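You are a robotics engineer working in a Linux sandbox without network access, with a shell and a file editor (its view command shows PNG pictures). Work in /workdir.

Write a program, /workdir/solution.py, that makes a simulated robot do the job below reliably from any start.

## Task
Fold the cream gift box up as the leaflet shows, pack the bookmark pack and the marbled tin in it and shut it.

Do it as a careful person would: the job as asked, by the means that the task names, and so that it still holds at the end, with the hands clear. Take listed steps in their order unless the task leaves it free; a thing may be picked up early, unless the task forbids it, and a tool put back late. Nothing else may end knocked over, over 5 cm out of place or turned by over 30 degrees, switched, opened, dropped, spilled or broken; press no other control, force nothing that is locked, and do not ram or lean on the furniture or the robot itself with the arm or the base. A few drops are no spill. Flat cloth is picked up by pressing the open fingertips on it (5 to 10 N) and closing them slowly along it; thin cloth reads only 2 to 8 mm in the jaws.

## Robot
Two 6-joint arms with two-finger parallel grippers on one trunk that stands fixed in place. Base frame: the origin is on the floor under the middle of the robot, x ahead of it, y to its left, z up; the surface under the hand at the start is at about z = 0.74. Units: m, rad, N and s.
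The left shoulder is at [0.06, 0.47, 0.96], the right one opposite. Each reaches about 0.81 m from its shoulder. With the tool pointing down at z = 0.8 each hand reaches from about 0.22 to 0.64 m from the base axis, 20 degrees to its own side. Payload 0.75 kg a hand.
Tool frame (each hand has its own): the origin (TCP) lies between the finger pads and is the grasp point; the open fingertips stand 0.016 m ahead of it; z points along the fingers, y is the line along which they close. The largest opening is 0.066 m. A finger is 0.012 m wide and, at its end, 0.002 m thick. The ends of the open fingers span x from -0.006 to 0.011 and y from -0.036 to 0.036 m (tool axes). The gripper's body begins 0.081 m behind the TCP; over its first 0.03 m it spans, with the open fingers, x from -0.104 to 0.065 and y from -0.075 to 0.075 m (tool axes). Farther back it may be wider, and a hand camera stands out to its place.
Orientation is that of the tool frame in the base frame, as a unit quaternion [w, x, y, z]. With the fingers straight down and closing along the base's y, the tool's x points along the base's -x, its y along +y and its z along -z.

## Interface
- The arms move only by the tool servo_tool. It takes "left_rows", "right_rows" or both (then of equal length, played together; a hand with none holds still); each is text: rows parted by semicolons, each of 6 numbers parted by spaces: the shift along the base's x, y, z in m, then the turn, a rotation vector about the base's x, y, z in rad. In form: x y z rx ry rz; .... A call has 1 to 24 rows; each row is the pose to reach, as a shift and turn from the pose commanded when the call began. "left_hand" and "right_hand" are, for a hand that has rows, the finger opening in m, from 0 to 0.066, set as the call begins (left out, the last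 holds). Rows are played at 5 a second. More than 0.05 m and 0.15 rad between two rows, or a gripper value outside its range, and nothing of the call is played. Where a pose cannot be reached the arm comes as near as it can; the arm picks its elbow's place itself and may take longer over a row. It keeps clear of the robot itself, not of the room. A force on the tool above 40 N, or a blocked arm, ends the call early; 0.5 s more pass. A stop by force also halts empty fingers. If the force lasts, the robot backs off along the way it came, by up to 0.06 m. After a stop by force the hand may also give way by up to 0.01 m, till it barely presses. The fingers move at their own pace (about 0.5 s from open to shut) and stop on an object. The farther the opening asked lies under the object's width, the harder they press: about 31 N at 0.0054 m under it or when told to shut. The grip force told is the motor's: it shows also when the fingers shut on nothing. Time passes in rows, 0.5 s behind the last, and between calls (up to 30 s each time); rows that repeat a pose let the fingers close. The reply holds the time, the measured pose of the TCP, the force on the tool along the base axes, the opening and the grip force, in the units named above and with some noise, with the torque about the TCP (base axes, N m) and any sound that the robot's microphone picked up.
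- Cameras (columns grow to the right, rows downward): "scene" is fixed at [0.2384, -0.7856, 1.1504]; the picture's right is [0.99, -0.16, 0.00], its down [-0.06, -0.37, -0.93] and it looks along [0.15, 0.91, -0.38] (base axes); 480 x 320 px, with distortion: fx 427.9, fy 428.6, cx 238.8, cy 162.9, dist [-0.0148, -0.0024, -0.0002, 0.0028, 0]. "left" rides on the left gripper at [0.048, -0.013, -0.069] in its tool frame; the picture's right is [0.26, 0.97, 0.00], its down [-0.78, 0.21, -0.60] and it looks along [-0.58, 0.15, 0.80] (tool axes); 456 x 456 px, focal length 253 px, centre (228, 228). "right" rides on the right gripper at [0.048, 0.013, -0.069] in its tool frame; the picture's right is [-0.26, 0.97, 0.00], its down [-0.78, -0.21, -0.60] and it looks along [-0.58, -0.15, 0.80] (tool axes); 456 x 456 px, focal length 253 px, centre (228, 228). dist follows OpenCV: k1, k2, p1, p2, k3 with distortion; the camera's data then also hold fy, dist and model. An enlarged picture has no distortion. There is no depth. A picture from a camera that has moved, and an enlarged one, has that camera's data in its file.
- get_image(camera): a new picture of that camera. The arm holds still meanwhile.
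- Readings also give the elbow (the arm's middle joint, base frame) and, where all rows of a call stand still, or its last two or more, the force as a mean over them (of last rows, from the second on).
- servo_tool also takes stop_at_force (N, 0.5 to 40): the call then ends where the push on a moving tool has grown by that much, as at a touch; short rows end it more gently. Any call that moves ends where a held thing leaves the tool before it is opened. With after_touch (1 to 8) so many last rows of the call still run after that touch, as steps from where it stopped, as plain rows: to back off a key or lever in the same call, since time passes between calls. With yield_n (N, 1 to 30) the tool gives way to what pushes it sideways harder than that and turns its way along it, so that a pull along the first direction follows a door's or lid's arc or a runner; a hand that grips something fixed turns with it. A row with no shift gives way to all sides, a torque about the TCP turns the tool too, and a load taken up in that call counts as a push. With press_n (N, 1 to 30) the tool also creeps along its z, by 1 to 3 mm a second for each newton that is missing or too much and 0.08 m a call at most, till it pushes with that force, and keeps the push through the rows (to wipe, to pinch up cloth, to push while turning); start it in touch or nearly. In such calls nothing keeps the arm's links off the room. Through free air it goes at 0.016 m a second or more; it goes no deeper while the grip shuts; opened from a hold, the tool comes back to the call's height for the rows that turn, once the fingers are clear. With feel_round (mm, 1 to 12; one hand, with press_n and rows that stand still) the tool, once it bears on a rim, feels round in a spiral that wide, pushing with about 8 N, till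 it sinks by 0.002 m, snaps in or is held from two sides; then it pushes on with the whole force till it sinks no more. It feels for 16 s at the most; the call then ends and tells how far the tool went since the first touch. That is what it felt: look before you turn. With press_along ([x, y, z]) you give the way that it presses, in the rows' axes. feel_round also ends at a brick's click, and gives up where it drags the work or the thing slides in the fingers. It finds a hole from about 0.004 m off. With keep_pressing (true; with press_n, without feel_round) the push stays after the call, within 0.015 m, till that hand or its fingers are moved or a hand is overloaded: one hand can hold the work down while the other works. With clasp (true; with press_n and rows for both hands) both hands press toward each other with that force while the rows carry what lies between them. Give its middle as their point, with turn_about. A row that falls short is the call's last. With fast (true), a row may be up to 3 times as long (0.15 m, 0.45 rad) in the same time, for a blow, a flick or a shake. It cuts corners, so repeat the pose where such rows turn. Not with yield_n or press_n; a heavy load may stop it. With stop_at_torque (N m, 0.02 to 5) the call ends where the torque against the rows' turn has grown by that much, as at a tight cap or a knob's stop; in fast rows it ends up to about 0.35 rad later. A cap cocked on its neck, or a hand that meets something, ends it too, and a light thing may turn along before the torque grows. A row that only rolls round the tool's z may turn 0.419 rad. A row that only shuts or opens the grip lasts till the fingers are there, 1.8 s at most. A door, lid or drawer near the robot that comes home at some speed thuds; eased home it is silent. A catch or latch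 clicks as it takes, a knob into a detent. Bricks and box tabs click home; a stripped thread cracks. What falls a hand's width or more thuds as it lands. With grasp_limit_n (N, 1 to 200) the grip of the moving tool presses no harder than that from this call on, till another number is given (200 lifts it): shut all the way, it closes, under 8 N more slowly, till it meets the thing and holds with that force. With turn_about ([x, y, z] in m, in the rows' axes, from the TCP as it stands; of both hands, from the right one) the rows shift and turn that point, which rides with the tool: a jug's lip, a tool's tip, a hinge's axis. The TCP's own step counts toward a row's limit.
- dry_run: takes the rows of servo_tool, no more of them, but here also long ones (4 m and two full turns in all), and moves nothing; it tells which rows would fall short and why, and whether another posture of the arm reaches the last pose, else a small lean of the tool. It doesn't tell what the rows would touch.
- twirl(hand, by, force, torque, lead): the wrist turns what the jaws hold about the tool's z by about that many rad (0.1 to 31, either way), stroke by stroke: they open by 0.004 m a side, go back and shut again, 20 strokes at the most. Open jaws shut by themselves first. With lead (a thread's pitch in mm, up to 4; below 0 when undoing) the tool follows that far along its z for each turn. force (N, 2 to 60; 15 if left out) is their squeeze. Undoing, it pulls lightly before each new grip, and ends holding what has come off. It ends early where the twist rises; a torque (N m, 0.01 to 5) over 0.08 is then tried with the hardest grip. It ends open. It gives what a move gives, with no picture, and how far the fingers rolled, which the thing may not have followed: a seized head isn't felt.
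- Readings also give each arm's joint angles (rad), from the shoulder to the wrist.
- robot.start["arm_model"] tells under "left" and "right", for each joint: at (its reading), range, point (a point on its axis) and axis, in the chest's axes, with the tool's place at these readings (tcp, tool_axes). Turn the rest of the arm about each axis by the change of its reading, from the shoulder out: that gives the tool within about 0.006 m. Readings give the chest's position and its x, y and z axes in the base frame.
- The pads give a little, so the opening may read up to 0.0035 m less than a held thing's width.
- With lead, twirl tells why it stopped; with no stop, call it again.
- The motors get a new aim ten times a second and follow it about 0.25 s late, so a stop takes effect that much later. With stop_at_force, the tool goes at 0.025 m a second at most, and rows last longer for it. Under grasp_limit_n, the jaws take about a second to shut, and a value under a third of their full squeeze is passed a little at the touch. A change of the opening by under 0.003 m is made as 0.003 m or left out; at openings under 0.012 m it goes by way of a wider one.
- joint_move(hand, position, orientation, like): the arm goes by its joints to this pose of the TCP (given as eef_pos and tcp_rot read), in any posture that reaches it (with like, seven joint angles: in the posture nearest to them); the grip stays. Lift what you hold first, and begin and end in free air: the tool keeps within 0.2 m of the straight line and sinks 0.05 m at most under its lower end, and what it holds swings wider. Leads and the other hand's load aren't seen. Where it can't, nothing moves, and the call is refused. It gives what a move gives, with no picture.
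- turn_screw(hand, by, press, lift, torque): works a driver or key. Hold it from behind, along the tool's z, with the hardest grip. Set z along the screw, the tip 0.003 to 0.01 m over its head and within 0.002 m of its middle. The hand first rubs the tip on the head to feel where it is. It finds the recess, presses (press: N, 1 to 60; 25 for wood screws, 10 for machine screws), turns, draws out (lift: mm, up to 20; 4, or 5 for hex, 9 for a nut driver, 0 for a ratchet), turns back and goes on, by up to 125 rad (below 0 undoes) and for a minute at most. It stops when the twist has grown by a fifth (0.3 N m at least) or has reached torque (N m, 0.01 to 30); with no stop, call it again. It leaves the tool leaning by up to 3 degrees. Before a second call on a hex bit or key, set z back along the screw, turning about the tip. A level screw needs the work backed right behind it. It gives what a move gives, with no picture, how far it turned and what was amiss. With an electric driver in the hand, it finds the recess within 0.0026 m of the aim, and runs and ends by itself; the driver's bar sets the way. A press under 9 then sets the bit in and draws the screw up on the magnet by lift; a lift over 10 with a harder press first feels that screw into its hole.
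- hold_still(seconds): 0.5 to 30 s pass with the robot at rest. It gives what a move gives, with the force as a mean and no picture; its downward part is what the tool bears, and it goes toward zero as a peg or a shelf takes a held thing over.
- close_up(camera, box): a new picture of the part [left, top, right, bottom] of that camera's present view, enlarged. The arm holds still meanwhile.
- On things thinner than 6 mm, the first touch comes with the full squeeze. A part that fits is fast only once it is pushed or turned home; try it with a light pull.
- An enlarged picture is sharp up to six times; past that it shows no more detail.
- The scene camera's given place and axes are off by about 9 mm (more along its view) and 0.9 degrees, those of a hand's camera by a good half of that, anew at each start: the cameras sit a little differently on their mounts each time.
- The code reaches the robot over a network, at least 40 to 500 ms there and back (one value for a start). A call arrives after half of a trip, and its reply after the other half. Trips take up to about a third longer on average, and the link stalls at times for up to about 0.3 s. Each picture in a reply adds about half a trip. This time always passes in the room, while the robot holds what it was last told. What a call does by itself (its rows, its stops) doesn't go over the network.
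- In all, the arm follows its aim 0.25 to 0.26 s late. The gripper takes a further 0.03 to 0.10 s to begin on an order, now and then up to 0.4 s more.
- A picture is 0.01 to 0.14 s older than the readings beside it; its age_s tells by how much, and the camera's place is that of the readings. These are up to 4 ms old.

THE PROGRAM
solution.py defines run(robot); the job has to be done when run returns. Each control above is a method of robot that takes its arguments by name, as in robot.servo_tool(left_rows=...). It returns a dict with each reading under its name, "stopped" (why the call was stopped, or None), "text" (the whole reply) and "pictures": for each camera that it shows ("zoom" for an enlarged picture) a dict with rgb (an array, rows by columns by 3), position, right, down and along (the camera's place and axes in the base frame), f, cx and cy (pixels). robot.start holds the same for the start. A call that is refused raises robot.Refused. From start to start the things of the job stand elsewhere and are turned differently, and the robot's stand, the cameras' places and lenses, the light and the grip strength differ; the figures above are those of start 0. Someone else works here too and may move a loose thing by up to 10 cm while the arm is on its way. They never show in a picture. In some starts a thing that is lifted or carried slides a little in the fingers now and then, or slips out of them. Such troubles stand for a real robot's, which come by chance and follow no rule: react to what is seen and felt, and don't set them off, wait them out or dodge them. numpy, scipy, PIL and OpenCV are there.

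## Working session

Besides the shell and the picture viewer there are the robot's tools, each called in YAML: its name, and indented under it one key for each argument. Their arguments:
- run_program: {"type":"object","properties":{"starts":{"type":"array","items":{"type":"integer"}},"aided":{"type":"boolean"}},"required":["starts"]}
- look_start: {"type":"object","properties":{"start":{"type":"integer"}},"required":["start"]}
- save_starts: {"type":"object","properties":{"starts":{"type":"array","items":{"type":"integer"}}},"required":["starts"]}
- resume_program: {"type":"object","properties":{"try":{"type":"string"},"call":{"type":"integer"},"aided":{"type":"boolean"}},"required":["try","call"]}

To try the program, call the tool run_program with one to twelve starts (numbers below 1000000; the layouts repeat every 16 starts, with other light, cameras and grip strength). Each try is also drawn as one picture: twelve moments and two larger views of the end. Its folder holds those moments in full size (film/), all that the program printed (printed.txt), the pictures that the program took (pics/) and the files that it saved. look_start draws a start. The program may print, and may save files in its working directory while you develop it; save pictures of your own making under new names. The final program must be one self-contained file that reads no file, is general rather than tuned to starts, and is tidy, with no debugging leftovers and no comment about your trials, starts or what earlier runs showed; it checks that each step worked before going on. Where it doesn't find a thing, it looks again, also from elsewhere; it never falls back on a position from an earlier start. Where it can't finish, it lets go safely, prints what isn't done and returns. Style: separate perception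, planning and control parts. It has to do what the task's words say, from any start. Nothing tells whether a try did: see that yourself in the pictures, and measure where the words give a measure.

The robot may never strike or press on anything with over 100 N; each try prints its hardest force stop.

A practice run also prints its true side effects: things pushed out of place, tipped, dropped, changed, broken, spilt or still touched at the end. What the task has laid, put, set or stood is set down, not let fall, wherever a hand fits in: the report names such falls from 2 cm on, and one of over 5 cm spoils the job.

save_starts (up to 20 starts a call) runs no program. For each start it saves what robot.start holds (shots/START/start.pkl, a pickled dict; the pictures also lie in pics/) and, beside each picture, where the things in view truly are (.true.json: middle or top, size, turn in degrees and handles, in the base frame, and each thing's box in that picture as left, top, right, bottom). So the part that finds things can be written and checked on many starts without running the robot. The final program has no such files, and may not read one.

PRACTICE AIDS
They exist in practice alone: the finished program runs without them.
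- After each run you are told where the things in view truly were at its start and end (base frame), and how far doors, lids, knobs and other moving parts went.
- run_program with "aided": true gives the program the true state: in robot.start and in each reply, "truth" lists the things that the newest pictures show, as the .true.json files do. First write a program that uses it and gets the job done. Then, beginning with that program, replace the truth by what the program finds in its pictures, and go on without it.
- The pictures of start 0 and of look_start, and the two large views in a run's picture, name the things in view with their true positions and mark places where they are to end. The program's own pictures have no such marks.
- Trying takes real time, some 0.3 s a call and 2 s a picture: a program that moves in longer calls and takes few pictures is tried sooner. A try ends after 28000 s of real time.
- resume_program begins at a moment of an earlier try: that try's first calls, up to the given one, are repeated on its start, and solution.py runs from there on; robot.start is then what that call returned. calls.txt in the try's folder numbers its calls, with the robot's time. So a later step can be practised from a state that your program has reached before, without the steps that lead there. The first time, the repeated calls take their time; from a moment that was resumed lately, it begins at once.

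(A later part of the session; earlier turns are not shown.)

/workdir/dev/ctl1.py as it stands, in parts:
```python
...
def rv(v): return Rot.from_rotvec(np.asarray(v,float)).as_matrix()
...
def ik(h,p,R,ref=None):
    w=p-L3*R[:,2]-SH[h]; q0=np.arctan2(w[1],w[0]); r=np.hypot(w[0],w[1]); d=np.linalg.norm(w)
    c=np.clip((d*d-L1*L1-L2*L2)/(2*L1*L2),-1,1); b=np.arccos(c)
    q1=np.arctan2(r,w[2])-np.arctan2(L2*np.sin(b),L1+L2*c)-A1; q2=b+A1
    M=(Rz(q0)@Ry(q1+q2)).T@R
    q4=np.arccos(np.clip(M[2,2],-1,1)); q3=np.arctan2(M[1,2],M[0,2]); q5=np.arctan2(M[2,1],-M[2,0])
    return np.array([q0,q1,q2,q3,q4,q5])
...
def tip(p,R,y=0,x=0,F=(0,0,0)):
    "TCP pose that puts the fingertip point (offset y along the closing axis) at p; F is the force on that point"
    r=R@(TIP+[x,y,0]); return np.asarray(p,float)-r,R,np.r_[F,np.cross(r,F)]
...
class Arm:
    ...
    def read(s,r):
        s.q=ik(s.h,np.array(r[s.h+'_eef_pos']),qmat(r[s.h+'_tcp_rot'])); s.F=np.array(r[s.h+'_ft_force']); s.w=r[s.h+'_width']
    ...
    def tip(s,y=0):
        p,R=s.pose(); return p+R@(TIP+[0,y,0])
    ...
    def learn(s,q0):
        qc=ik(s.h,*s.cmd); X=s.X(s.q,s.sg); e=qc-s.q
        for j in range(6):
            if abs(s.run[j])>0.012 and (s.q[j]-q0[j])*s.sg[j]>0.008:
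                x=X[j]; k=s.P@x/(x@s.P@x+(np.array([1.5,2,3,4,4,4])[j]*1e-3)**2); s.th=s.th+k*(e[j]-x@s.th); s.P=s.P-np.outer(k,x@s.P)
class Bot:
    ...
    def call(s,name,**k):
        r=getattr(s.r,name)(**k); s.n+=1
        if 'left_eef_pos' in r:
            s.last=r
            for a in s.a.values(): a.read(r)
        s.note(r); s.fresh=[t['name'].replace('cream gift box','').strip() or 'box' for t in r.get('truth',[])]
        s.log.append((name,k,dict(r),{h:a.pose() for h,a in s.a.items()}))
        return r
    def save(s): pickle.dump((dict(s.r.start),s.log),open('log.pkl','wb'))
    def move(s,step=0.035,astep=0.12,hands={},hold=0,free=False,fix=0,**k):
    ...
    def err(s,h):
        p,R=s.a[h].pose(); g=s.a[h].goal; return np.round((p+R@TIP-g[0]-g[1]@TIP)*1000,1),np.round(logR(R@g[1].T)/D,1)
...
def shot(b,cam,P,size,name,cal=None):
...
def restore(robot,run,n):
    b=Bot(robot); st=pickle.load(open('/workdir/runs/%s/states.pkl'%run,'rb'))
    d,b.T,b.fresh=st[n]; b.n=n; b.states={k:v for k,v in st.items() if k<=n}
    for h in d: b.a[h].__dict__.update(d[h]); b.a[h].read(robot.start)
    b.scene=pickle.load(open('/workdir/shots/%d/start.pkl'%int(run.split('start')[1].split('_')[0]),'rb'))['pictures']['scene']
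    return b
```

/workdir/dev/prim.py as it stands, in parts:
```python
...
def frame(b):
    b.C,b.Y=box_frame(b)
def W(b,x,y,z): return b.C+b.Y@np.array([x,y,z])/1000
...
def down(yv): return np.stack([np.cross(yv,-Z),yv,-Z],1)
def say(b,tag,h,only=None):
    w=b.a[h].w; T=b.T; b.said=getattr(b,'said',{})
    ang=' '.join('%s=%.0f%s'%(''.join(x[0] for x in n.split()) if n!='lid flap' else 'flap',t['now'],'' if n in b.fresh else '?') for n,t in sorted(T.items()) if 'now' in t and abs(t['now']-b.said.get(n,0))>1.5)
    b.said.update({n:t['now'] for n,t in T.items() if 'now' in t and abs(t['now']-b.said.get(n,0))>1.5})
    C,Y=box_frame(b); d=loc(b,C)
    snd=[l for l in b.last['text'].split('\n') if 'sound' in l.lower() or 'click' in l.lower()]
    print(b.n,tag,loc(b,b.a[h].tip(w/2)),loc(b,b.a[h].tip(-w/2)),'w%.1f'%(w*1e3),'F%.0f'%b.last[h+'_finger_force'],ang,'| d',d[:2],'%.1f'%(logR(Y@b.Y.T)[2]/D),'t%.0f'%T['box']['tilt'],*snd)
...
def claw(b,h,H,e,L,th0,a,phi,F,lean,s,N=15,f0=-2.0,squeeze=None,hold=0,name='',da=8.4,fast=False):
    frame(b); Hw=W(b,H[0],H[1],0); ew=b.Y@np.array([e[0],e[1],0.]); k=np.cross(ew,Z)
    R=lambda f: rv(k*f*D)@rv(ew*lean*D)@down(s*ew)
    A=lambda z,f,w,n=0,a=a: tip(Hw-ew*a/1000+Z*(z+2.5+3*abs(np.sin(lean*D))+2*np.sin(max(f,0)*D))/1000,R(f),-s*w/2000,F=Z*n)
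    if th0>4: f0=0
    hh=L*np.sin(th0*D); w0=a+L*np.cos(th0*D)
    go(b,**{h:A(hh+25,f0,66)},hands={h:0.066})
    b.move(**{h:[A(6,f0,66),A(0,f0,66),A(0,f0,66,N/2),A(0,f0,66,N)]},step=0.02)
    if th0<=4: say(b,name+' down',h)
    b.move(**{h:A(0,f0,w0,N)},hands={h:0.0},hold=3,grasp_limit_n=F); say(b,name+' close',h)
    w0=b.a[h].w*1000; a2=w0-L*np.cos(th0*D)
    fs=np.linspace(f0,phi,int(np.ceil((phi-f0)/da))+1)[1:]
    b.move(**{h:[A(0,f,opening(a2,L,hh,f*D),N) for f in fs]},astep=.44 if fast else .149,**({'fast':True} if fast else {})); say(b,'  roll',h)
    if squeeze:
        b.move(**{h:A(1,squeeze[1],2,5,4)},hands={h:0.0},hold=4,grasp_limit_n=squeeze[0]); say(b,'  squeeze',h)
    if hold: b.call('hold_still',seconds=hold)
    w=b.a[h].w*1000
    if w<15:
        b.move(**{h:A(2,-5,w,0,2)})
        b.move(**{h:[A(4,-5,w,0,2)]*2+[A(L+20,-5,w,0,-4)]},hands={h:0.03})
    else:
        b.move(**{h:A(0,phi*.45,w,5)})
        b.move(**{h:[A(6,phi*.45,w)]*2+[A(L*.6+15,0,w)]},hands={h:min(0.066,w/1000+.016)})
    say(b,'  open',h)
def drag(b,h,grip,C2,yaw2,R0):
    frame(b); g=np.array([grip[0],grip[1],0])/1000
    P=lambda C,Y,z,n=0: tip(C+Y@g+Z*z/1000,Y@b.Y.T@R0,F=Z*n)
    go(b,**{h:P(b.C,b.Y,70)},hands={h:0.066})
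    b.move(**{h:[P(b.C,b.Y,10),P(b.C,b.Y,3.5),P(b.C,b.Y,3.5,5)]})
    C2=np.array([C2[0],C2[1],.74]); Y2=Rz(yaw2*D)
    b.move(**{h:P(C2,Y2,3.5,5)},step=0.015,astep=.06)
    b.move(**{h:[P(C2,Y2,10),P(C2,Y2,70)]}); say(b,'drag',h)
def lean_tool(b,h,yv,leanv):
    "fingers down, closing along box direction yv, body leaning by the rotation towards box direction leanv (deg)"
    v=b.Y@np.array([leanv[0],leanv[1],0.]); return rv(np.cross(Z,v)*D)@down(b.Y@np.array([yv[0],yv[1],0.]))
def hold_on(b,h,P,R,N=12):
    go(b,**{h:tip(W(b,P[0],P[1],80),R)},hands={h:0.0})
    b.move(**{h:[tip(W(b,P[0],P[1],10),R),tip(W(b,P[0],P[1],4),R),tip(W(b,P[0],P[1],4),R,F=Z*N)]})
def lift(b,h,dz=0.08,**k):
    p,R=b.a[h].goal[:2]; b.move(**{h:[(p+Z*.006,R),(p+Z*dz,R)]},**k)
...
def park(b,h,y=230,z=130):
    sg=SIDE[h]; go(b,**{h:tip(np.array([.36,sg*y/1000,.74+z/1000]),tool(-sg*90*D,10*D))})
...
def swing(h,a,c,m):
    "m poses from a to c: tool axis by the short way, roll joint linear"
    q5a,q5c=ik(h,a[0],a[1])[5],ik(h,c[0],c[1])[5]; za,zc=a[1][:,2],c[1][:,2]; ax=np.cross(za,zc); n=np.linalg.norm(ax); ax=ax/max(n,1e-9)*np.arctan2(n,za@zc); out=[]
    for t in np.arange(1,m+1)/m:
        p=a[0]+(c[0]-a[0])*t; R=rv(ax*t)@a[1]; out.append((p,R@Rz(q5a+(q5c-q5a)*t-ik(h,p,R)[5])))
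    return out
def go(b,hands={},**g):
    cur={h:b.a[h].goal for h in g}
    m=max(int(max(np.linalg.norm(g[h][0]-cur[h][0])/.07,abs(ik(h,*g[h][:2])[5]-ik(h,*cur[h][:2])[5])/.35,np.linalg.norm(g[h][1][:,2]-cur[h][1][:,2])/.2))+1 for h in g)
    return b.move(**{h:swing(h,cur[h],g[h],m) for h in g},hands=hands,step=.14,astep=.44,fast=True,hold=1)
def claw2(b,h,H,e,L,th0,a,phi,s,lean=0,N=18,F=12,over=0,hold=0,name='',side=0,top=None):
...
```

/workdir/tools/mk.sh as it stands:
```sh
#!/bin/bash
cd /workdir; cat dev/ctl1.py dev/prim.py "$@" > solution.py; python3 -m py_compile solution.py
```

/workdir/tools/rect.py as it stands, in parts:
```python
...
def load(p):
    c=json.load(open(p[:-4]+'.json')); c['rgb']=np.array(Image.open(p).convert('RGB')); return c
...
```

resume_program:
  try: "027_start12"
  call: 176
  aided: true

```text
start 12: the program ran to its end; ended at 325 s after 6 calls; force stops 1, the hardest at 42 N; side effects: none; picture: runs/029_start12/film.png
truly, at the start (base frame, m): cream gift box middle [0.387, 0.029, 0.741], turned 2.0 degrees; bookmark pack middle [0.295, -0.261, 0.749], turned -161.0 degrees; cream gift box inside top [0.387, 0.031, 0.743], turned 2.0 degrees; marbled tin middle [0.39, -0.251, 0.75], turned 44.0 degrees; cream gift box back wall middle [0.384, 0.119, 0.741], turned to -0.0 degrees (shut 90.0, open 0.0); cream gift box left back ear middle [0.269, 0.115, 0.741], turned to 0.0 degrees (shut 90.0, open 0.0); cream gift box left side middle [0.272, 0.026, 0.741], turned to 0.0 degrees (shut 90.0, open 0.0); cream gift box lid middle [0.382, 0.204, 0.741], turned to -0.0 degrees (shut 90.0, open 0.0); cream gift box left lid wing middle [0.277, 0.204, 0.741], turned to 0.0 degrees (shut 90.0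, open 0.0); cream gift box front wall middle [0.389, -0.061, 0.741], turned to -0.0 degrees (shut 90.0, open 0.0); cream gift box right back ear middle [0.499, 0.122, 0.741], turned to 0.0 degrees (shut 90.0, open 0.0); cream gift box left front ear middle [0.274, -0.067, 0.741], turned to -0.0 degrees (shut 90.0, open 0.0); cream gift box right side middle [0.502, 0.032, 0.741], turned to 0.0 degrees (shut 90.0, open 0.0); cream gift box inner wall middle [0.391, -0.115, 0.741], turned to 0.0 degrees (shut 90.0, open 0.0); cream gift box wall top middle [0.39, -0.088, 0.741], turned to -0.0 degrees (shut 90.0, open 0.0); cream gift box right lid wing middle [0.486, 0.21, 0.741], turned to 0.0 degrees (shut 90.0, open 0.0)
truly, at the end (base frame, m): cream gift box middle [0.407, -0.003, 0.742], turned 2.0 degrees; bookmark pack middle [0.295, -0.261, 0.749], turned -161.0 degrees; cream gift box inside top [0.406, -0.001, 0.743], turned 2.0 degrees; marbled tin middle [0.39, -0.251, 0.75], turned 44.0 degrees; cream gift box inner wall middle [0.409, -0.074, 0.79], turned to 30.4 degrees (shut 90.0, open 0.0); cream gift box wall top middle [0.409, -0.098, 0.78], turned to 80.9 degrees (shut 90.0, open 0.0); cream gift box front wall middle [0.409, -0.085, 0.759], turned to 49.3 degrees (shut 90.0, open 0.0); cream gift box lid middle [0.401, 0.172, 0.742], turned to 0.1 degrees (shut 90.0, open 0.0); cream gift box left front ear middle [0.344, -0.071, 0.767], turned to 83.7 degrees (shut 90.0, open 0.0); cream gift box back wall middle [0.404, 0.087, 0.742], turned to -0.0 degrees (shut 90.0, open 0.0); cream gift box right side middle [0.5, 0.0, 0.765], turned to 86.0 degrees (shut 90.0, open 0.0); cream gift box lid flap middle [0.399, 0.252, 0.748], turned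 to 18.2 degrees (shut 90.0, open 0.0); cream gift box right back ear middle [0.471, 0.063, 0.767], turned to 88.0 degrees (shut 90.0, open 0.0); cream gift box left back ear middle [0.338, 0.057, 0.767], turned to 93.5 degrees (shut 90.0, open 0.0); cream gift box left side middle [0.313, -0.006, 0.765], turned to 86.0 degrees (shut 90.0, open 0.0); cream gift box left lid wing middle [0.298, 0.172, 0.747], turned to 17.6 degrees (shut 90.0, open 0.0)
truly, parts that move: cream gift box back wall turns from 90 (shut) to 0 (open) degrees: -0 at the start, -0 to 0.3 on the way, -0 at the end; cream gift box left back ear turns from 90 (shut) to 0 (open) degrees: 0 at the start, 0 to 93.5 on the way, 93.5 at the end; cream gift box left side turns from 90 (shut) to 0 (open) degrees: 0 at the start, 0 to 91.2 on the way, 86 at the end; cream gift box lid turns from 90 (shut) to 0 (open) degrees: -0 at the start, -0.4 to 0.1 on the way, 0.1 at the end; cream gift box left lid wing turns from 90 (shut) to 0 (open) degrees: 0 at the start, 0 to 17.6 on the way, 17.6 at the end; cream gift box front wall turns from 90 (shut) to 0 (open) degrees: -0 at the start, -0 to 93.7 on the way, 49.3 at the end; cream gift box right back ear turns from 90 (shut) to 0 (open) degrees: 0 at the start, 0 to 88 on the way, 88 at the end; cream gift box left front ear turns from 90 (shut) to 0 (open) degrees: -0 at the start, -0 to 113.8 on the way, 83.7 at the end
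178  free [  7.4 -52.3  32.5] [  7.3 -67.1  32.3] w14.8 F22 fw=89 iw=61 lbe=94 lfe=90? llw=18 ls=91 flap=18 rbe=88 rfe=90? rlw=10 rs=90 wt=97 | d [0. 0.] 0.0 t0
179  down [  1.4 -53.9  29.2] [  1.3 -78.1  29.4] w24.2 F1 iw=47 | d [ -4.  -10.1] -0.6 t0
180  pinch [  5.1 -57.2  29.2] [  5.  -73.6  29.1] w16.4 F23 iw=62 | d [-1.  -6.3] -0.4 t0
['stops so far: 1, the hardest at 42 N']
181  open [  5.8 -46.4  84.7] [  5.3 -86.6  84.7] w40.2 F0 fw=49 iw=30 ls=86 rs=86 wt=81 | d [ -2.3 -14.4] -0.6 t0
calls 182
```

```bash
cd /workdir; cat >> dev/prim.py <<'EOF'
def scoop3(b,h,g,x=0,t0=40,r=38,ri=35,pics=False):
    frame(b); ew=b.Y@np.array([0,1.,0]); k=b.Y@np.array([1.,0,0]); th0=b.T['front wall']['now']
    R=lambda t: rv(k*t*D)@down(ew)
    O=lambda y,z,t,w,F=(0,0): tip(W(b,x,y,z),R(t),-w/2000,F=b.Y@np.array([0,F[0],F[1]]))
    arc=lambda a,f=5: O(-66.6-r*np.cos(a*D)-1.4*np.sin(a*D),max(1.4+r*np.sin(a*D)-1.4*np.cos(a*D),2),t0,66,(-f*np.sin(a*D),-f*np.cos(a*D)))
    def I(e,t,f=6):
        y=-59.9+ri*np.cos(e*D)+1.4*np.sin(e*D); z=48.5-ri*np.sin(e*D)+1.4*np.cos(e*D); w=(y+68.5)/np.cos(t*D)
        return tip(W(b,x,y,z),R(t),w/2000,F=Z*f*np.cos(e*D)),w/1000
    go(b,**{h:O(-150,70,t0,66)},hands={h:0.066})
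    b.move(**{h:[O(-140,12,t0,66),O(-130,3,t0,66),O(-115,3,t0,66)]+[arc(a,5*(a>th0)) for a in np.arange(10,91,10)]},step=.015); say(b,' up',h)
    p,w=I(-5,20)
    b.move(**{h:[O(-68,38,t0,w*1e3,(-5,0))]*2+[O(-68,38,28,w*1e3,(-4,0)),p,I(15,20)[0]]},hands={h:w},step=.008,astep=.1); say(b,' over',h)
    if pics: shot(b,'scene',W(b,0,-50,40),0.11,'over')
    q,Rl=b.a[g].goal[:2]
    b.move(**{g:[(q+Z*.006,Rl),(q+Z*.05+ew*.05,Rl),(q+Z*.08+ew*.1,Rl)]}); say(b,' free',h)
    for e in (35,60):
        p,w=I(e,0); b.move(**{h:p},hands={h:w},step=.008,astep=.1,hold=1); say(b,' e%d'%e,h)
    b.move(**{h:I(90,0)[0]},hands={h:0.0},hold=5,step=.005); say(b,' pinch',h); print([l for l in b.last['text'].split('\n') if not l.startswith(('left','right','chest','time'))][:3])
    b.move(**{h:[O(-68,14,0,10)]*2+[O(-68,80,0,10)]},hands={h:0.04}); say(b,' open',h)
    if pics: shot(b,'scene',W(b,0,-50,40),0.11,'end')
EOF
cat > dev/e12.py <<'EOF'
def run(robot):
    b=restore(robot,'029_start12',181); b.call('get_image',camera='scene')
    try:
        frame(b); go(b,right=tip(W(b,0,-150,110),lean_tool(b,'right',(0,1),(0,-30))))
        hold_on(b,'left',(0,25),lean_tool(b,'left',(1,0),(0,45)),12); say(b,'hold','left')
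        scoop3(b,'right','left',pics=True)
    finally: b.save()
EOF
tools/mk.sh dev/e12.py
```

```text
(no output)
```

resume_program:
  try: "029_start12"
  call: 181
  aided: true

```text
start 12: the program ran to its end; ended at 345 s after 14 calls; force stops 0; side effects: none; picture: runs/030_start12/film.png
truly, at the start (base frame, m): cream gift box middle [0.387, 0.029, 0.741], turned 2.0 degrees; bookmark pack middle [0.295, -0.261, 0.749], turned -161.0 degrees; cream gift box inside top [0.387, 0.031, 0.743], turned 2.0 degrees; marbled tin middle [0.39, -0.251, 0.75], turned 44.0 degrees; cream gift box back wall middle [0.384, 0.119, 0.741], turned to -0.0 degrees (shut 90.0, open 0.0); cream gift box left back ear middle [0.269, 0.115, 0.741], turned to 0.0 degrees (shut 90.0, open 0.0); cream gift box left side middle [0.272, 0.026, 0.741], turned to 0.0 degrees (shut 90.0, open 0.0); cream gift box lid middle [0.382, 0.204, 0.741], turned to -0.0 degrees (shut 90.0, open 0.0); cream gift box left lid wing middle [0.277, 0.204, 0.741], turned to 0.0 degrees (shut 90.0, open 0.0); cream gift box front wall middle [0.389, -0.061, 0.741], turned to -0.0 degrees (shut 90.0, open 0.0); cream gift box right back ear middle [0.499, 0.122, 0.741], turned to 0.0 degrees (shut 90.0, open 0.0); cream gift box left front ear middle [0.274, -0.067, 0.741], turned to -0.0 degrees (shut 90.0, open 0.0); cream gift box right side middle [0.502, 0.032, 0.741], turned to 0.0 degrees (shut 90.0, open 0.0); cream gift box inner wall middle [0.391, -0.115, 0.741], turned to 0.0 degrees (shut 90.0, open 0.0); cream gift box wall top middle [0.39, -0.088, 0.741], turned to -0.0 degrees (shut 90.0, open 0.0); cream gift box right lid wing middle [0.486,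 0.21, 0.741], turned to 0.0 degrees (shut 90.0, open 0.0)
truly, at the end (base frame, m): cream gift box middle [0.412, -0.025, 0.742], turned 1.0 degrees; bookmark pack middle [0.295, -0.261, 0.749], turned -161.0 degrees; cream gift box inside top [0.412, -0.024, 0.743], turned 1.0 degrees; marbled tin middle [0.39, -0.251, 0.75], turned 44.0 degrees; cream gift box inner wall middle [0.414, -0.095, 0.79], turned to 30.4 degrees (shut 90.0, open 0.0); cream gift box wall top middle [0.414, -0.12, 0.78], turned to 81.0 degrees (shut 90.0, open 0.0); cream gift box front wall middle [0.414, -0.107, 0.76], turned to 50.1 degrees (shut 90.0, open 0.0); cream gift box lid middle [0.408, 0.15, 0.742], turned to 0.0 degrees (shut 90.0, open 0.0); cream gift box left front ear middle [0.35, -0.093, 0.767], turned to 84.2 degrees (shut 90.0, open 0.0); cream gift box back wall middle [0.41, 0.065, 0.742], turned to -0.0 degrees (shut 90.0, open 0.0); cream gift box right side middle [0.505, -0.023, 0.765], turned to 86.3 degrees (shut 90.0, open 0.0); cream gift box lid flap middle [0.406, 0.23, 0.747], turned to 17.7 degrees (shut 90.0, open 0.0); cream gift box left lid wing middle [0.304, 0.15, 0.747], turned to 17.6 degrees (shut 90.0, open 0.0); cream gift box left side middle [0.319, -0.027, 0.765], turned to 86.3 degrees (shut 90.0, open 0.0); cream gift box left back ear middle [0.344, 0.035, 0.767], turned to 93.4 degrees (shut 90.0, open 0.0); cream gift box right back ear middle [0.477, 0.041, 0.767], turned to 87.9 degrees (shut 90.0, open 0.0)
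truly, parts that move: cream gift box back wall turns from 90 (shut) to 0 (open) degrees: -0 at the start, -0.5 to 0.2 on the way, -0 at the end; cream gift box left back ear turns from 90 (shut) to 0 (open) degrees: 0 at the start, 0 to 93.5 on the way, 93.4 at the end; cream gift box left side turns from 90 (shut) to 0 (open) degrees: 0 at the start, 0 to 90.7 on the way, 86.3 at the end; cream gift box lid turns from 90 (shut) to 0 (open) degrees: -0 at the start, -0.2 to 0.1 on the way, 0 at the end; cream gift box left lid wing turns from 90 (shut) to 0 (open) degrees: 0 at the start, 0 to 17.6 on the way, 17.6 at the end; cream gift box front wall turns from 90 (shut) to 0 (open) degrees: -0 at the start, -0 to 89.7 on the way, 50.1 at the end; cream gift box right back ear turns from 90 (shut) to 0 (open) degrees: 0 at the start, 0 to 88 on the way, 87.9 at the end; cream gift box left front ear turns from 90 (shut) to 0 (open) degrees: -0 at the start, -0 to 89.7 on the way, 84.2 at the end
185 hold [-0.8 23.2  6.4] [-0.8 23.2  6.4] w0.0 F26 fw=49 iw=30 lbe=94 lfe=90? llw=18 ls=86 flap=18 rbe=88 rfe=90? rlw=10 rs=86 wt=81 | d [ 1.6 -2. ] 0.1 t0
187  up [  2.9 -15.1  93.7] [  1.8 -64.9  50.5] w65.9 F0 fw=90 iw=29 wt=70 | d [ 0.1 -0.5] -0.1 t0
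188  over [  1.9 -17.6  66.4] [  1.8 -59.6  49.8] w45.2 F0 fw=86 ls=90 rs=90 wt=92 | d [ 0.5 -0.3] -0.0 t0
190  free [  1.4 -16.7  65.5] [  1.5 -58.5  49. ] w44.9 F0 iw=31 wt=97 | d [ 0.5 -0.3] 0.0 t0
191  e35 [  2.4 -23.6  49.6] [  2.3 -61.   48.9] w37.4 F0  | d [1.  0.1] -0.0 t5
192  e60 [  2.4 -29.   49.1] [  2.5 -57.   48.2] w28.1 F1 fw=88 iw=38 | d [1.  0.3] -0.0 t0
193  pinch [  6.  -49.9  48.1] [  6.  -49.9  48.1] w0.0 F26  | d [4.6 6.6] 0.2 t0
['stops so far: 1, the hardest at 42 N']
194  open [  6.8 -48.4  84.7] [  6.7 -88.6  84.8] w40.2 F0 fw=50 iw=30 lfe=84 ls=86 rs=86 wt=81 | d [  3.4 -20.5] -0.3 t0
calls 195
```

```bash
cd /workdir; cat >> dev/prim.py <<'EOF'
def go(b,hands={},**g):
    cur={h:b.a[h].goal for h in g}; q0={h:b.a[h].q for h in g}
    up={h:(g[h][0]+Z*.02,g[h][1]) for h in g}
    m=max(int(max(np.linalg.norm(up[h][0]-cur[h][0])/.07,abs(ik(h,*up[h])[5]-ik(h,*cur[h][:2])[5])/.35,np.linalg.norm(g[h][1][:,2]-cur[h][1][:,2])/.2))+1 for h in g)
    r=b.move(**{h:swing(h,cur[h],up[h],m)+[(g[h][0]+Z*z,g[h][1]) for z in (.01,.003,0)] for h in g},hands=hands,step=.14,astep=.44,fast=True)
    if not r['stopped']:
        for h in g: b.a[h].learn(q0[h])
    b.errs=getattr(b,'errs',[])+[b.err(h)[0] for h in g]
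    return r
EOF
cat >> dev/e12.py <<'EOF'
    print(b.errs)
EOF
tools/mk.sh dev/e12.py
```

```text
(no output)
```

resume_program:
  try: "029_start12"
  call: 181
  aided: true

```text
start 12: the program ran to its end; ended at 347 s after 14 calls; force stops 0; side effects: none; picture: runs/031_start12/film.png
truly, at the start (base frame, m): cream gift box middle [0.387, 0.029, 0.741], turned 2.0 degrees; bookmark pack middle [0.295, -0.261, 0.749], turned -161.0 degrees; cream gift box inside top [0.387, 0.031, 0.743], turned 2.0 degrees; marbled tin middle [0.39, -0.251, 0.75], turned 44.0 degrees; cream gift box back wall middle [0.384, 0.119, 0.741], turned to -0.0 degrees (shut 90.0, open 0.0); cream gift box left back ear middle [0.269, 0.115, 0.741], turned to 0.0 degrees (shut 90.0, open 0.0); cream gift box left side middle [0.272, 0.026, 0.741], turned to 0.0 degrees (shut 90.0, open 0.0); cream gift box lid middle [0.382, 0.204, 0.741], turned to -0.0 degrees (shut 90.0, open 0.0); cream gift box left lid wing middle [0.277, 0.204, 0.741], turned to 0.0 degrees (shut 90.0, open 0.0); cream gift box front wall middle [0.389, -0.061, 0.741], turned to -0.0 degrees (shut 90.0, open 0.0); cream gift box right back ear middle [0.499, 0.122, 0.741], turned to 0.0 degrees (shut 90.0, open 0.0); cream gift box left front ear middle [0.274, -0.067, 0.741], turned to -0.0 degrees (shut 90.0, open 0.0); cream gift box right side middle [0.502, 0.032, 0.741], turned to 0.0 degrees (shut 90.0, open 0.0); cream gift box inner wall middle [0.391, -0.115, 0.741], turned to 0.0 degrees (shut 90.0, open 0.0); cream gift box wall top middle [0.39, -0.088, 0.741], turned to -0.0 degrees (shut 90.0, open 0.0); cream gift box right lid wing middle [0.486, 0.21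, 0.741], turned to 0.0 degrees (shut 90.0, open 0.0)
truly, at the end (base frame, m): cream gift box middle [0.41, -0.015, 0.742], turned 2.0 degrees; bookmark pack middle [0.295, -0.261, 0.749], turned -161.0 degrees; cream gift box inside top [0.41, -0.013, 0.743], turned 2.0 degrees; marbled tin middle [0.39, -0.251, 0.75], turned 44.0 degrees; cream gift box inner wall middle [0.412, -0.085, 0.79], turned to 31.3 degrees (shut 90.0, open 0.0); cream gift box wall top middle [0.413, -0.109, 0.781], turned to 80.4 degrees (shut 90.0, open 0.0); cream gift box front wall middle [0.413, -0.096, 0.76], turned to 50.7 degrees (shut 90.0, open 0.0); cream gift box left front ear middle [0.348, -0.083, 0.767], turned to 84.4 degrees (shut 90.0, open 0.0); cream gift box lid middle [0.404, 0.16, 0.741], turned to 0.0 degrees (shut 90.0, open 0.0); cream gift box back wall middle [0.407, 0.075, 0.742], turned to -0.0 degrees (shut 90.0, open 0.0); cream gift box left back ear middle [0.341, 0.045, 0.767], turned to 93.4 degrees (shut 90.0, open 0.0); cream gift box left side middle [0.317, -0.018, 0.765], turned to 86.5 degrees (shut 90.0, open 0.0); cream gift box right side middle [0.503, -0.012, 0.765], turned to 86.5 degrees (shut 90.0, open 0.0); cream gift box right back ear middle [0.474, 0.051, 0.767], turned to 87.9 degrees (shut 90.0, open 0.0); cream gift box left lid wing middle [0.3, 0.16, 0.747], turned to 17.6 degrees (shut 90.0, open 0.0); cream gift box lid flap middle [0.402, 0.24, 0.747], turned to 18.2 degrees (shut 90.0, open 0.0)
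truly, parts that move: cream gift box back wall turns from 90 (shut) to 0 (open) degrees: -0 at the start, -0 to 0.3 on the way, -0 at the end; cream gift box left back ear turns from 90 (shut) to 0 (open) degrees: 0 at the start, 0 to 93.5 on the way, 93.4 at the end; cream gift box left side turns from 90 (shut) to 0 (open) degrees: 0 at the start, 0 to 90 on the way, 86.5 at the end; cream gift box lid turns from 90 (shut) to 0 (open) degrees: -0 at the start, -0.1 to 0.1 on the way, 0 at the end; cream gift box left lid wing turns from 90 (shut) to 0 (open) degrees: 0 at the start, 0 to 17.6 on the way, 17.6 at the end; cream gift box front wall turns from 90 (shut) to 0 (open) degrees: -0 at the start, -0 to 90.9 on the way, 50.7 at the end; cream gift box right back ear turns from 90 (shut) to 0 (open) degrees: 0 at the start, 0 to 88 on the way, 87.9 at the end; cream gift box left front ear turns from 90 (shut) to 0 (open) degrees: -0 at the start, -0 to 89.5 on the way, 84.4 at the end
185 hold [-1.2 25.4  6.2] [-1.2 25.4  6.2] w0.0 F26 fw=49 iw=30 lbe=94 lfe=90? llw=18 ls=86 flap=18 rbe=88 rfe=90? rlw=10 rs=86 wt=81 | d [ 1.1 -1.7] 0.0 t0
187  up [ -0.8 -16.3  86.5] [ -2.1 -66.3  43.5] w65.9 F0 fw=91 iw=28 wt=68 | d [ 0.5 -0.3] 0.1 t0
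188  over [ -0.  -29.8  36.2] [ -0.3 -73.2  20.9] w46.0 F0 fw=84 iw=44 ls=88 rs=88 wt=77 | d [2.  0.5] 0.5 t0
190  free [ -1.7 -29.1  35. ] [ -1.7 -72.5  19.7] w46.0 F0 wt=80 | d [1.6 0.8] 0.6 t0
191  e35 [ -1.5 -31.7  27.1] [ -1.5 -69.9  27.5] w38.2 F0 fw=87 wt=89 | d [1.7 0.8] -0.1 t0
192  e60 [ -1.6 -41.8  15.8] [ -1.4 -68.3  15.8] w26.5 F3 iw=56 wt=98 | d [ 2. -1.] 0.1 t0
193  pinch [ -1.  -49.4  16.6] [ -0.8 -70.9  16.4] w21.5 F22 fw=89 iw=62 | d [ 2.3 -4.1] 0.3 t0
['stops so far: 1, the hardest at 42 N']
194  open [  0.2 -42.6  81.5] [  0.3 -82.8  81.5] w40.2 F0 fw=51 iw=31 lfe=84 ls=86 rs=86 wt=80 | d [  1.9 -10.2] 0.2 t0
calls 195
[array([ 6.4, -4.2,  4. ]), array([-5.4,  3.7, -8. ]), array([-0.5,  0.3,  3.1])]
```

```bash
cd /workdir
cat > dev/e12.py <<'EOF'
def run(robot):
    b=restore(robot,'031_start12',192); b.call('get_image',camera='scene'); h='right'; x=0
    try:
        frame(b); ew=b.Y@np.array([0,1.,0]); k=b.Y@np.array([1.,0,0])
        R=lambda t: rv(k*t*D)@down(ew)
        O=lambda y,z,t,w,F=(0,0): tip(W(b,x,y,z),R(t),-w/2000,F=b.Y@np.array([0,F[0],F[1]]))
        snd=lambda: print([l for l in b.last['text'].split('\n') if not l.startswith(('left','right','chest','time','stops'))][:3])
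        b.move(**{h:[O(-70,15,0,36),O(-70,7,0,36)]},hands={h:0.036},step=.005,grasp_limit_n=200); say(b,' low',h)
        b.move(**{h:O(-68,7,0,20)},hands={h:0.0},hold=5); say(b,' pinch',h); snd()
        hold_on(b,'left',(0,95),lean_tool(b,'left',(1,0),(0,35)),12); say(b,'hold','left')
        for t in (6,12,18):
            b.move(**{h:O(-68,7,t,20,(0,-4))},hold=1,astep=.06); say(b,' roll',h); snd()
        b.move(**{h:O(-68,7,0,12)},hold=3,astep=.1); say(b,' back',h); snd()
        b.move(**{h:[O(-68,10,0,10)]*2+[O(-68,80,0,10)]},hands={h:0.04}); say(b,' open',h)
        shot(b,'scene',W(b,0,-50,40),0.11,'pinch')
    finally: b.save()
EOF
tools/mk.sh dev/e12.py
```

```text
(no output)
```

resume_program:
  try: "031_start12"
  call: 192
  aided: true

```text
start 12: the program ran to its end; ended at 357 s after 11 calls; force stops 0; side effects: keepsake back is still touched; picture: runs/032_start12/film.png
truly, at the start (base frame, m): cream gift box middle [0.387, 0.029, 0.741], turned 2.0 degrees; bookmark pack middle [0.295, -0.261, 0.749], turned -161.0 degrees; cream gift box inside top [0.387, 0.031, 0.743], turned 2.0 degrees; marbled tin middle [0.39, -0.251, 0.75], turned 44.0 degrees; cream gift box back wall middle [0.384, 0.119, 0.741], turned to -0.0 degrees (shut 90.0, open 0.0); cream gift box left back ear middle [0.269, 0.115, 0.741], turned to 0.0 degrees (shut 90.0, open 0.0); cream gift box left side middle [0.272, 0.026, 0.741], turned to 0.0 degrees (shut 90.0, open 0.0); cream gift box lid middle [0.382, 0.204, 0.741], turned to -0.0 degrees (shut 90.0, open 0.0); cream gift box left lid wing middle [0.277, 0.204, 0.741], turned to 0.0 degrees (shut 90.0, open 0.0); cream gift box front wall middle [0.389, -0.061, 0.741],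 turned to -0.0 degrees (shut 90.0, open 0.0); cream gift box right back ear middle [0.499, 0.122, 0.741], turned to 0.0 degrees (shut 90.0, open 0.0); cream gift box left front ear middle [0.274, -0.067, 0.741], turned to -0.0 degrees (shut 90.0, open 0.0); cream gift box right side middle [0.502, 0.032, 0.741], turned to 0.0 degrees (shut 90.0, open 0.0); cream gift box inner wall middle [0.391, -0.115, 0.741], turned to 0.0 degrees (shut 90.0, open 0.0); cream gift box wall top middle [0.39, -0.088, 0.741], turned to -0.0 degrees (shut 90.0, open 0.0); cream gift box right lid wing middle [0.486, 0.21, 0.741], turned to 0.0 degrees (shut 90.0, open 0.0)
truly, at the end (base frame, m): cream gift box middle [0.413, -0.005, 0.741], turned 2.0 degrees; bookmark pack middle [0.295, -0.261, 0.749], turned -161.0 degrees; cream gift box inside top [0.413, -0.003, 0.743], turned 2.0 degrees; marbled tin middle [0.39, -0.251, 0.75], turned 44.0 degrees; cream gift box back wall middle [0.41, 0.086, 0.741], turned to -0.1 degrees (shut 90.0, open 0.0); cream gift box wall top middle [0.415, -0.068, 0.79], turned to 70.6 degrees (shut 90.0, open 0.0); cream gift box inner wall middle [0.415, -0.064, 0.768], turned to 106.2 degrees (shut 90.0, open 0.0); cream gift box front wall middle [0.415, -0.071, 0.765], turned to 89.5 degrees (shut 90.0, open 0.0); cream gift box left back ear middle [0.345, 0.055, 0.766], turned to 93.3 degrees (shut 90.0, open 0.0); cream gift box lid middle [0.407, 0.17, 0.742], turned to 1.0 degrees (shut 90.0, open 0.0); cream gift box right back ear middle [0.477, 0.062, 0.766], turned to 87.8 degrees (shut 90.0, open 0.0); cream gift box left front ear middle [0.352, -0.07, 0.766], turned to 89.7 degrees (shut 90.0, open 0.0); cream gift box left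 lid wing middle [0.303, 0.17, 0.748], turned to 17.6 degrees (shut 90.0, open 0.0); cream gift box left side middle [0.321, -0.008, 0.765], turned to 88.2 degrees (shut 90.0, open 0.0); cream gift box right lid wing middle [0.511, 0.177, 0.745], turned to 9.8 degrees (shut 90.0, open 0.0); cream gift box right side middle [0.505, -0.002, 0.765], turned to 88.3 degrees (shut 90.0, open 0.0)
truly, parts that move: cream gift box back wall turns from 90 (shut) to 0 (open) degrees: -0 at the start, -4.3 to 0.2 on the way, -0.1 at the end; cream gift box left back ear turns from 90 (shut) to 0 (open) degrees: 0 at the start, 0 to 93.5 on the way, 93.3 at the end; cream gift box left side turns from 90 (shut) to 0 (open) degrees: 0 at the start, 0 to 90 on the way, 88.2 at the end; cream gift box lid turns from 90 (shut) to 0 (open) degrees: -0 at the start, -0.1 to 3.2 on the way, 1 at the end; cream gift box left lid wing turns from 90 (shut) to 0 (open) degrees: 0 at the start, 0 to 17.6 on the way, 17.6 at the end; cream gift box front wall turns from 90 (shut) to 0 (open) degrees: -0 at the start, -0 to 90.9 on the way, 89.5 at the end; cream gift box right back ear turns from 90 (shut) to 0 (open) degrees: 0 at the start, 0 to 88 on the way, 87.8 at the end; cream gift box left front ear turns from 90 (shut) to 0 (open) degrees: -0 at the start, -0 to 89.7 on the way, 89.7 at the end
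194  low [  3.7 -29.9  13.9] [  4.  -66.2  13.4] w36.3 F0 fw=88 iw=48 lbe=93 lfe=90? llw=18 ls=90 flap=18 rbe=88 rfe=90? rlw=10 rs=90 wt=97 | d [4.2 2.5] 0.6 t0
195  pinch [  1.1 -42.4  13.6] [  1.2 -63.9  13.3] w21.5 F32 iw=65 wt=95 | d [2.1 2.7] 0.3 t0
[]
197 hold [-1.2 96.   5.6] [-1.2 96.   5.6] w0.0 F26 iw=68 wt=92 | d [2.6 1.5] 0.2 t0
198  roll [  2.8 -50.7  14.9] [  2.9 -65.   13.3] w14.4 F33 iw=95 wt=75 | d [3.  1.7] 0.3 t0
[]
199  roll [  3.2 -53.5  15.6] [  3.2 -65.   13.1] w11.7 F32 bw=-2 iw=107 ls=88 rs=88 wt=70 | d [3.7 1.7] 0.4 t0
[]
200  roll [  3.2 -51.   16.7] [  3.3 -65.1  12.1] w14.8 F33 bw=-4 iw=104 l=3 wt=68 | d [3.7 1.3] 0.1 t1
[]
201  back [  2.7 -54.   14.1] [  2.7 -65.7  14. ] w11.7 F33 bw=-0 l=1 wt=71 | d [3.  0.6] 0.0 t0
[]
202  open [  0.7 -42.2  81. ] [  0.6 -82.   81.1] w39.8 F0 iw=106 | d [3.  0.6] 0.0 t0
calls 203
```

```bash
cd /workdir; python3 - <<'EOF'
import pickle
st,log=pickle.load(open('runs/032_start12/log.pkl','rb'))
for name,k,r,P in log[1:]:
    print([l[:150] for l in r['text'].split('\n') if not l.startswith(('left_','right_','chest','time','stops'))], [x for x in r if not x.startswith(('left_','right_'))])
    
EOF
```

```text
["right joints allow a turn about the tool's z of: [2.269, -3.84]"] ['stopped', 'text', 'time', "right joints allow a turn about the tool's z of", 'chest position', 'chest axes', 'stops so far', 'truth', 'pictures']
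["right joints allow a turn about the tool's z of: [2.269, -3.665]"] ['stopped', 'text', 'time', "right joints allow a turn about the tool's z of", 'chest position', 'chest axes', 'stops so far', 'truth', 'pictures']
["left joints allow a turn about the tool's z of: [1.571, -4.538]"] ['stopped', 'text', 'time', "left joints allow a turn about the tool's z of", 'chest position', 'chest axes', 'stops so far', 'truth', 'pictures']
["left joints allow a turn about the tool's z of: [1.222, -4.712]"] ['stopped', 'text', 'time', "left joints allow a turn about the tool's z of", 'chest position', 'chest axes', 'stops so far', 'truth', 'pictures']
["right joints allow a turn about the tool's z of: [2.269, -3.665]"] ['stopped', 'text', 'time', "right joints allow a turn about the tool's z of", 'chest position', 'chest axes', 'stops so far', 'truth', 'pictures']
["right joints allow a turn about the tool's z of: [2.443, -3.491]"] ['stopped', 'text', 'time', "right joints allow a turn about the tool's z of", 'chest position', 'chest axes', 'stops so far', 'truth', 'pictures']
["right joints allow a turn about the tool's z of: [2.618, -3.491]"] ['stopped', 'text', 'time', "right joints allow a turn about the tool's z of", 'chest position', 'chest axes', 'stops so far', 'truth', 'pictures']
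["right joints allow a turn about the tool's z of: [2.269, -3.84]"] ['stopped', 'text', 'time', "right joints allow a turn about the tool's z of", 'chest position', 'chest axes', 'stops so far', 'truth', 'pictures']
["right joints allow a turn about the tool's z of: [2.269, -3.665]"] ['stopped', 'text', 'time', "right joints allow a turn about the tool's z of", 'chest position', 'chest axes', 'stops so far', 'truth', 'pictures']
['3.44 times; it has an f, cx and cy of its own'] ['stopped', 'text', '3.44 times; it has an f, cx and cy of its own', 'truth', 'pictures']
```

View /workdir/runs/032_start12/shots.png

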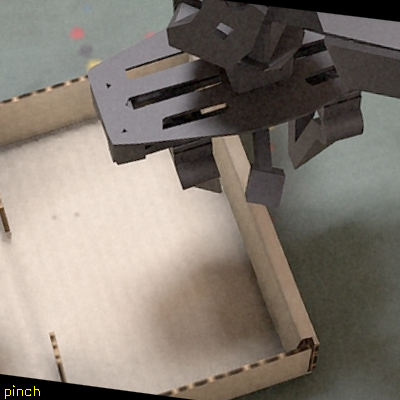

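```bash
cd /workdir; grep -n "HALF" -A6 dev/fit0.py | head -30
cat > dev/e12.py <<'EOF'
def run(robot):
    b=restore(robot,'032_start12',202); b.call('get_image',camera='scene'); h='right'; x=0
    try:
        frame(b)
        snd=lambda: print([l for l in b.last['text'].split('\n') if not l.startswith(('left','right','chest','time','stops'))][:3])
        lift(b,'left',.1)
        R=lean_tool(b,h,(1,0),(0,-15))
        go(b,right=tip(W(b,0,-61,70),R),hands={h:0.0})
        b.move(right=[tip(W(b,0,-61,55),R),tip(W(b,0,-61,51),R,F=Z*12)],hold=3,step=.005); say(b,'seat',h); snd()
        b.move(right=[tip(W(b,0,-61,50),R,F=Z*20)],hold=3,step=.005); say(b,'seat',h); snd()
        lift(b,h); say(b,'up',h); park(b,h)
        drag(b,'left',(0,160),(0.39,0.06),0,lean_tool(b,'left',(1,0),(0,15)))
        for nm,H,e,s,ln in (('left lid wing',(-87,175),(-1,0),1,0),('right lid wing',(87,175),(1,0),-1,0),('lid flap',(0,236.5),(0,1),1,0)):
            for st in range(4):
                th=b.T[nm]['now']; a=min(61-39*np.cos(th*D),32 if th>25 else 24); last=th>25
                claw2(b,'left',H,e,39,th,a,46 if last else 42,s,lean=ln,over=22 if last else 0,hold=4 if last else 0,name=nm)
                if last: break
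    finally: b.save()
    print(b.errs)
EOF
tools/mk.sh dev/e12.py; grep -n "wing\|flap" dev/e9.py dev/e8.py | head
```

```text
3:HALF=[(0,-164.3),(32,-164.3),(34,-167.4),(65,-167.4),(67,-164.3),(85,-164.3),(88,-120.4),(88,-113.7),(91.5,-113.7),None,(94,-113.7),(94,-122.2),(125.5,-122.2),(136.4,-103),(136.4,-63.2),(138.7,-63.2),(138.7,63.2),(136.4,63.2),(136.4,98),(126,116.7),(94,116.7),None,(94,120.5),(110,133),(126,165),(126,217),(87,231),(87,236.5),(82,236.5),(70.5,275.7),(0,275.7),None,(32,-61.7),(32,-57),(68.5,-57),(68.5,-61.7),(32,-61.7)]
4-def samples(sp=5):
5-    P=[];N=[];I=[]
6-    for sg in (1,-1):
7:        for k,(a,b) in enumerate(zip(HALF,HALF[1:])):
8-            if a is None or b is None: continue
9-            a=np.array(a,float);b=np.array(b,float);L=np.linalg.norm(b-a)
10-            if L<4: continue
11-            n=max(1,int((L-3)/sp)); t=(b-a)/L; nn=np.array([t[1],-t[0]])
12-            for j in range(n):
13-                p=a+t*(1.5+(L-3)*(j+.5)/n)
```

```bash
cd /workdir; python3 - <<'EOF'
s=open('dev/prim.py').read()
s=s.replace("""    frame(b); Hw=W(b,H[0],H[1],0); ew=b.Y@np.array([e[0],e[1],0.]); k=np.cross(ew,Z)
    R=lambda f: rv(k*f*D)@rv(ew*lean*D)@down(s*ew)
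    A=lambda z,f,w,n=0,a=a: tip(Hw-ew*a/1000+Z*(z+2.5+3*abs(np.sin(lean*D))+2*np.sin(max(f,0)*D))/1000,R(f),-s*w/2000,F=Z*n)
    f0=0 if""","""    frame(b); Hw=W(b,H[0],H[1],0); ew=b.Y@np.array([e[0],e[1],0.]); k=np.cross(ew,Z)
    if s is None: s=min((1,-1),key=lambda s:max(abs(ik(h,Hw,rv(k*f*D)@down(s*ew))[5]) for f in (0,23,46)))
    R=lambda f: rv(k*f*D)@rv(ew*lean*D)@down(s*ew)
    A=lambda z,f,w,n=0,a=a: tip(Hw-ew*a/1000+Z*(z+2.5+3*abs(np.sin(lean*D))+2*np.sin(max(f,0)*D))/1000,R(f),-s*w/2000,F=Z*n)
    f0=0 if""")
open('dev/prim.py','w').write(s)
s=open('dev/e12.py').read()
s=s.replace("42,s,lean=ln","42,None,N=12,lean=ln")
open('dev/e12.py','w').write(s)
EOF
tools/mk.sh dev/e12.py
```

```text
(no output)
```

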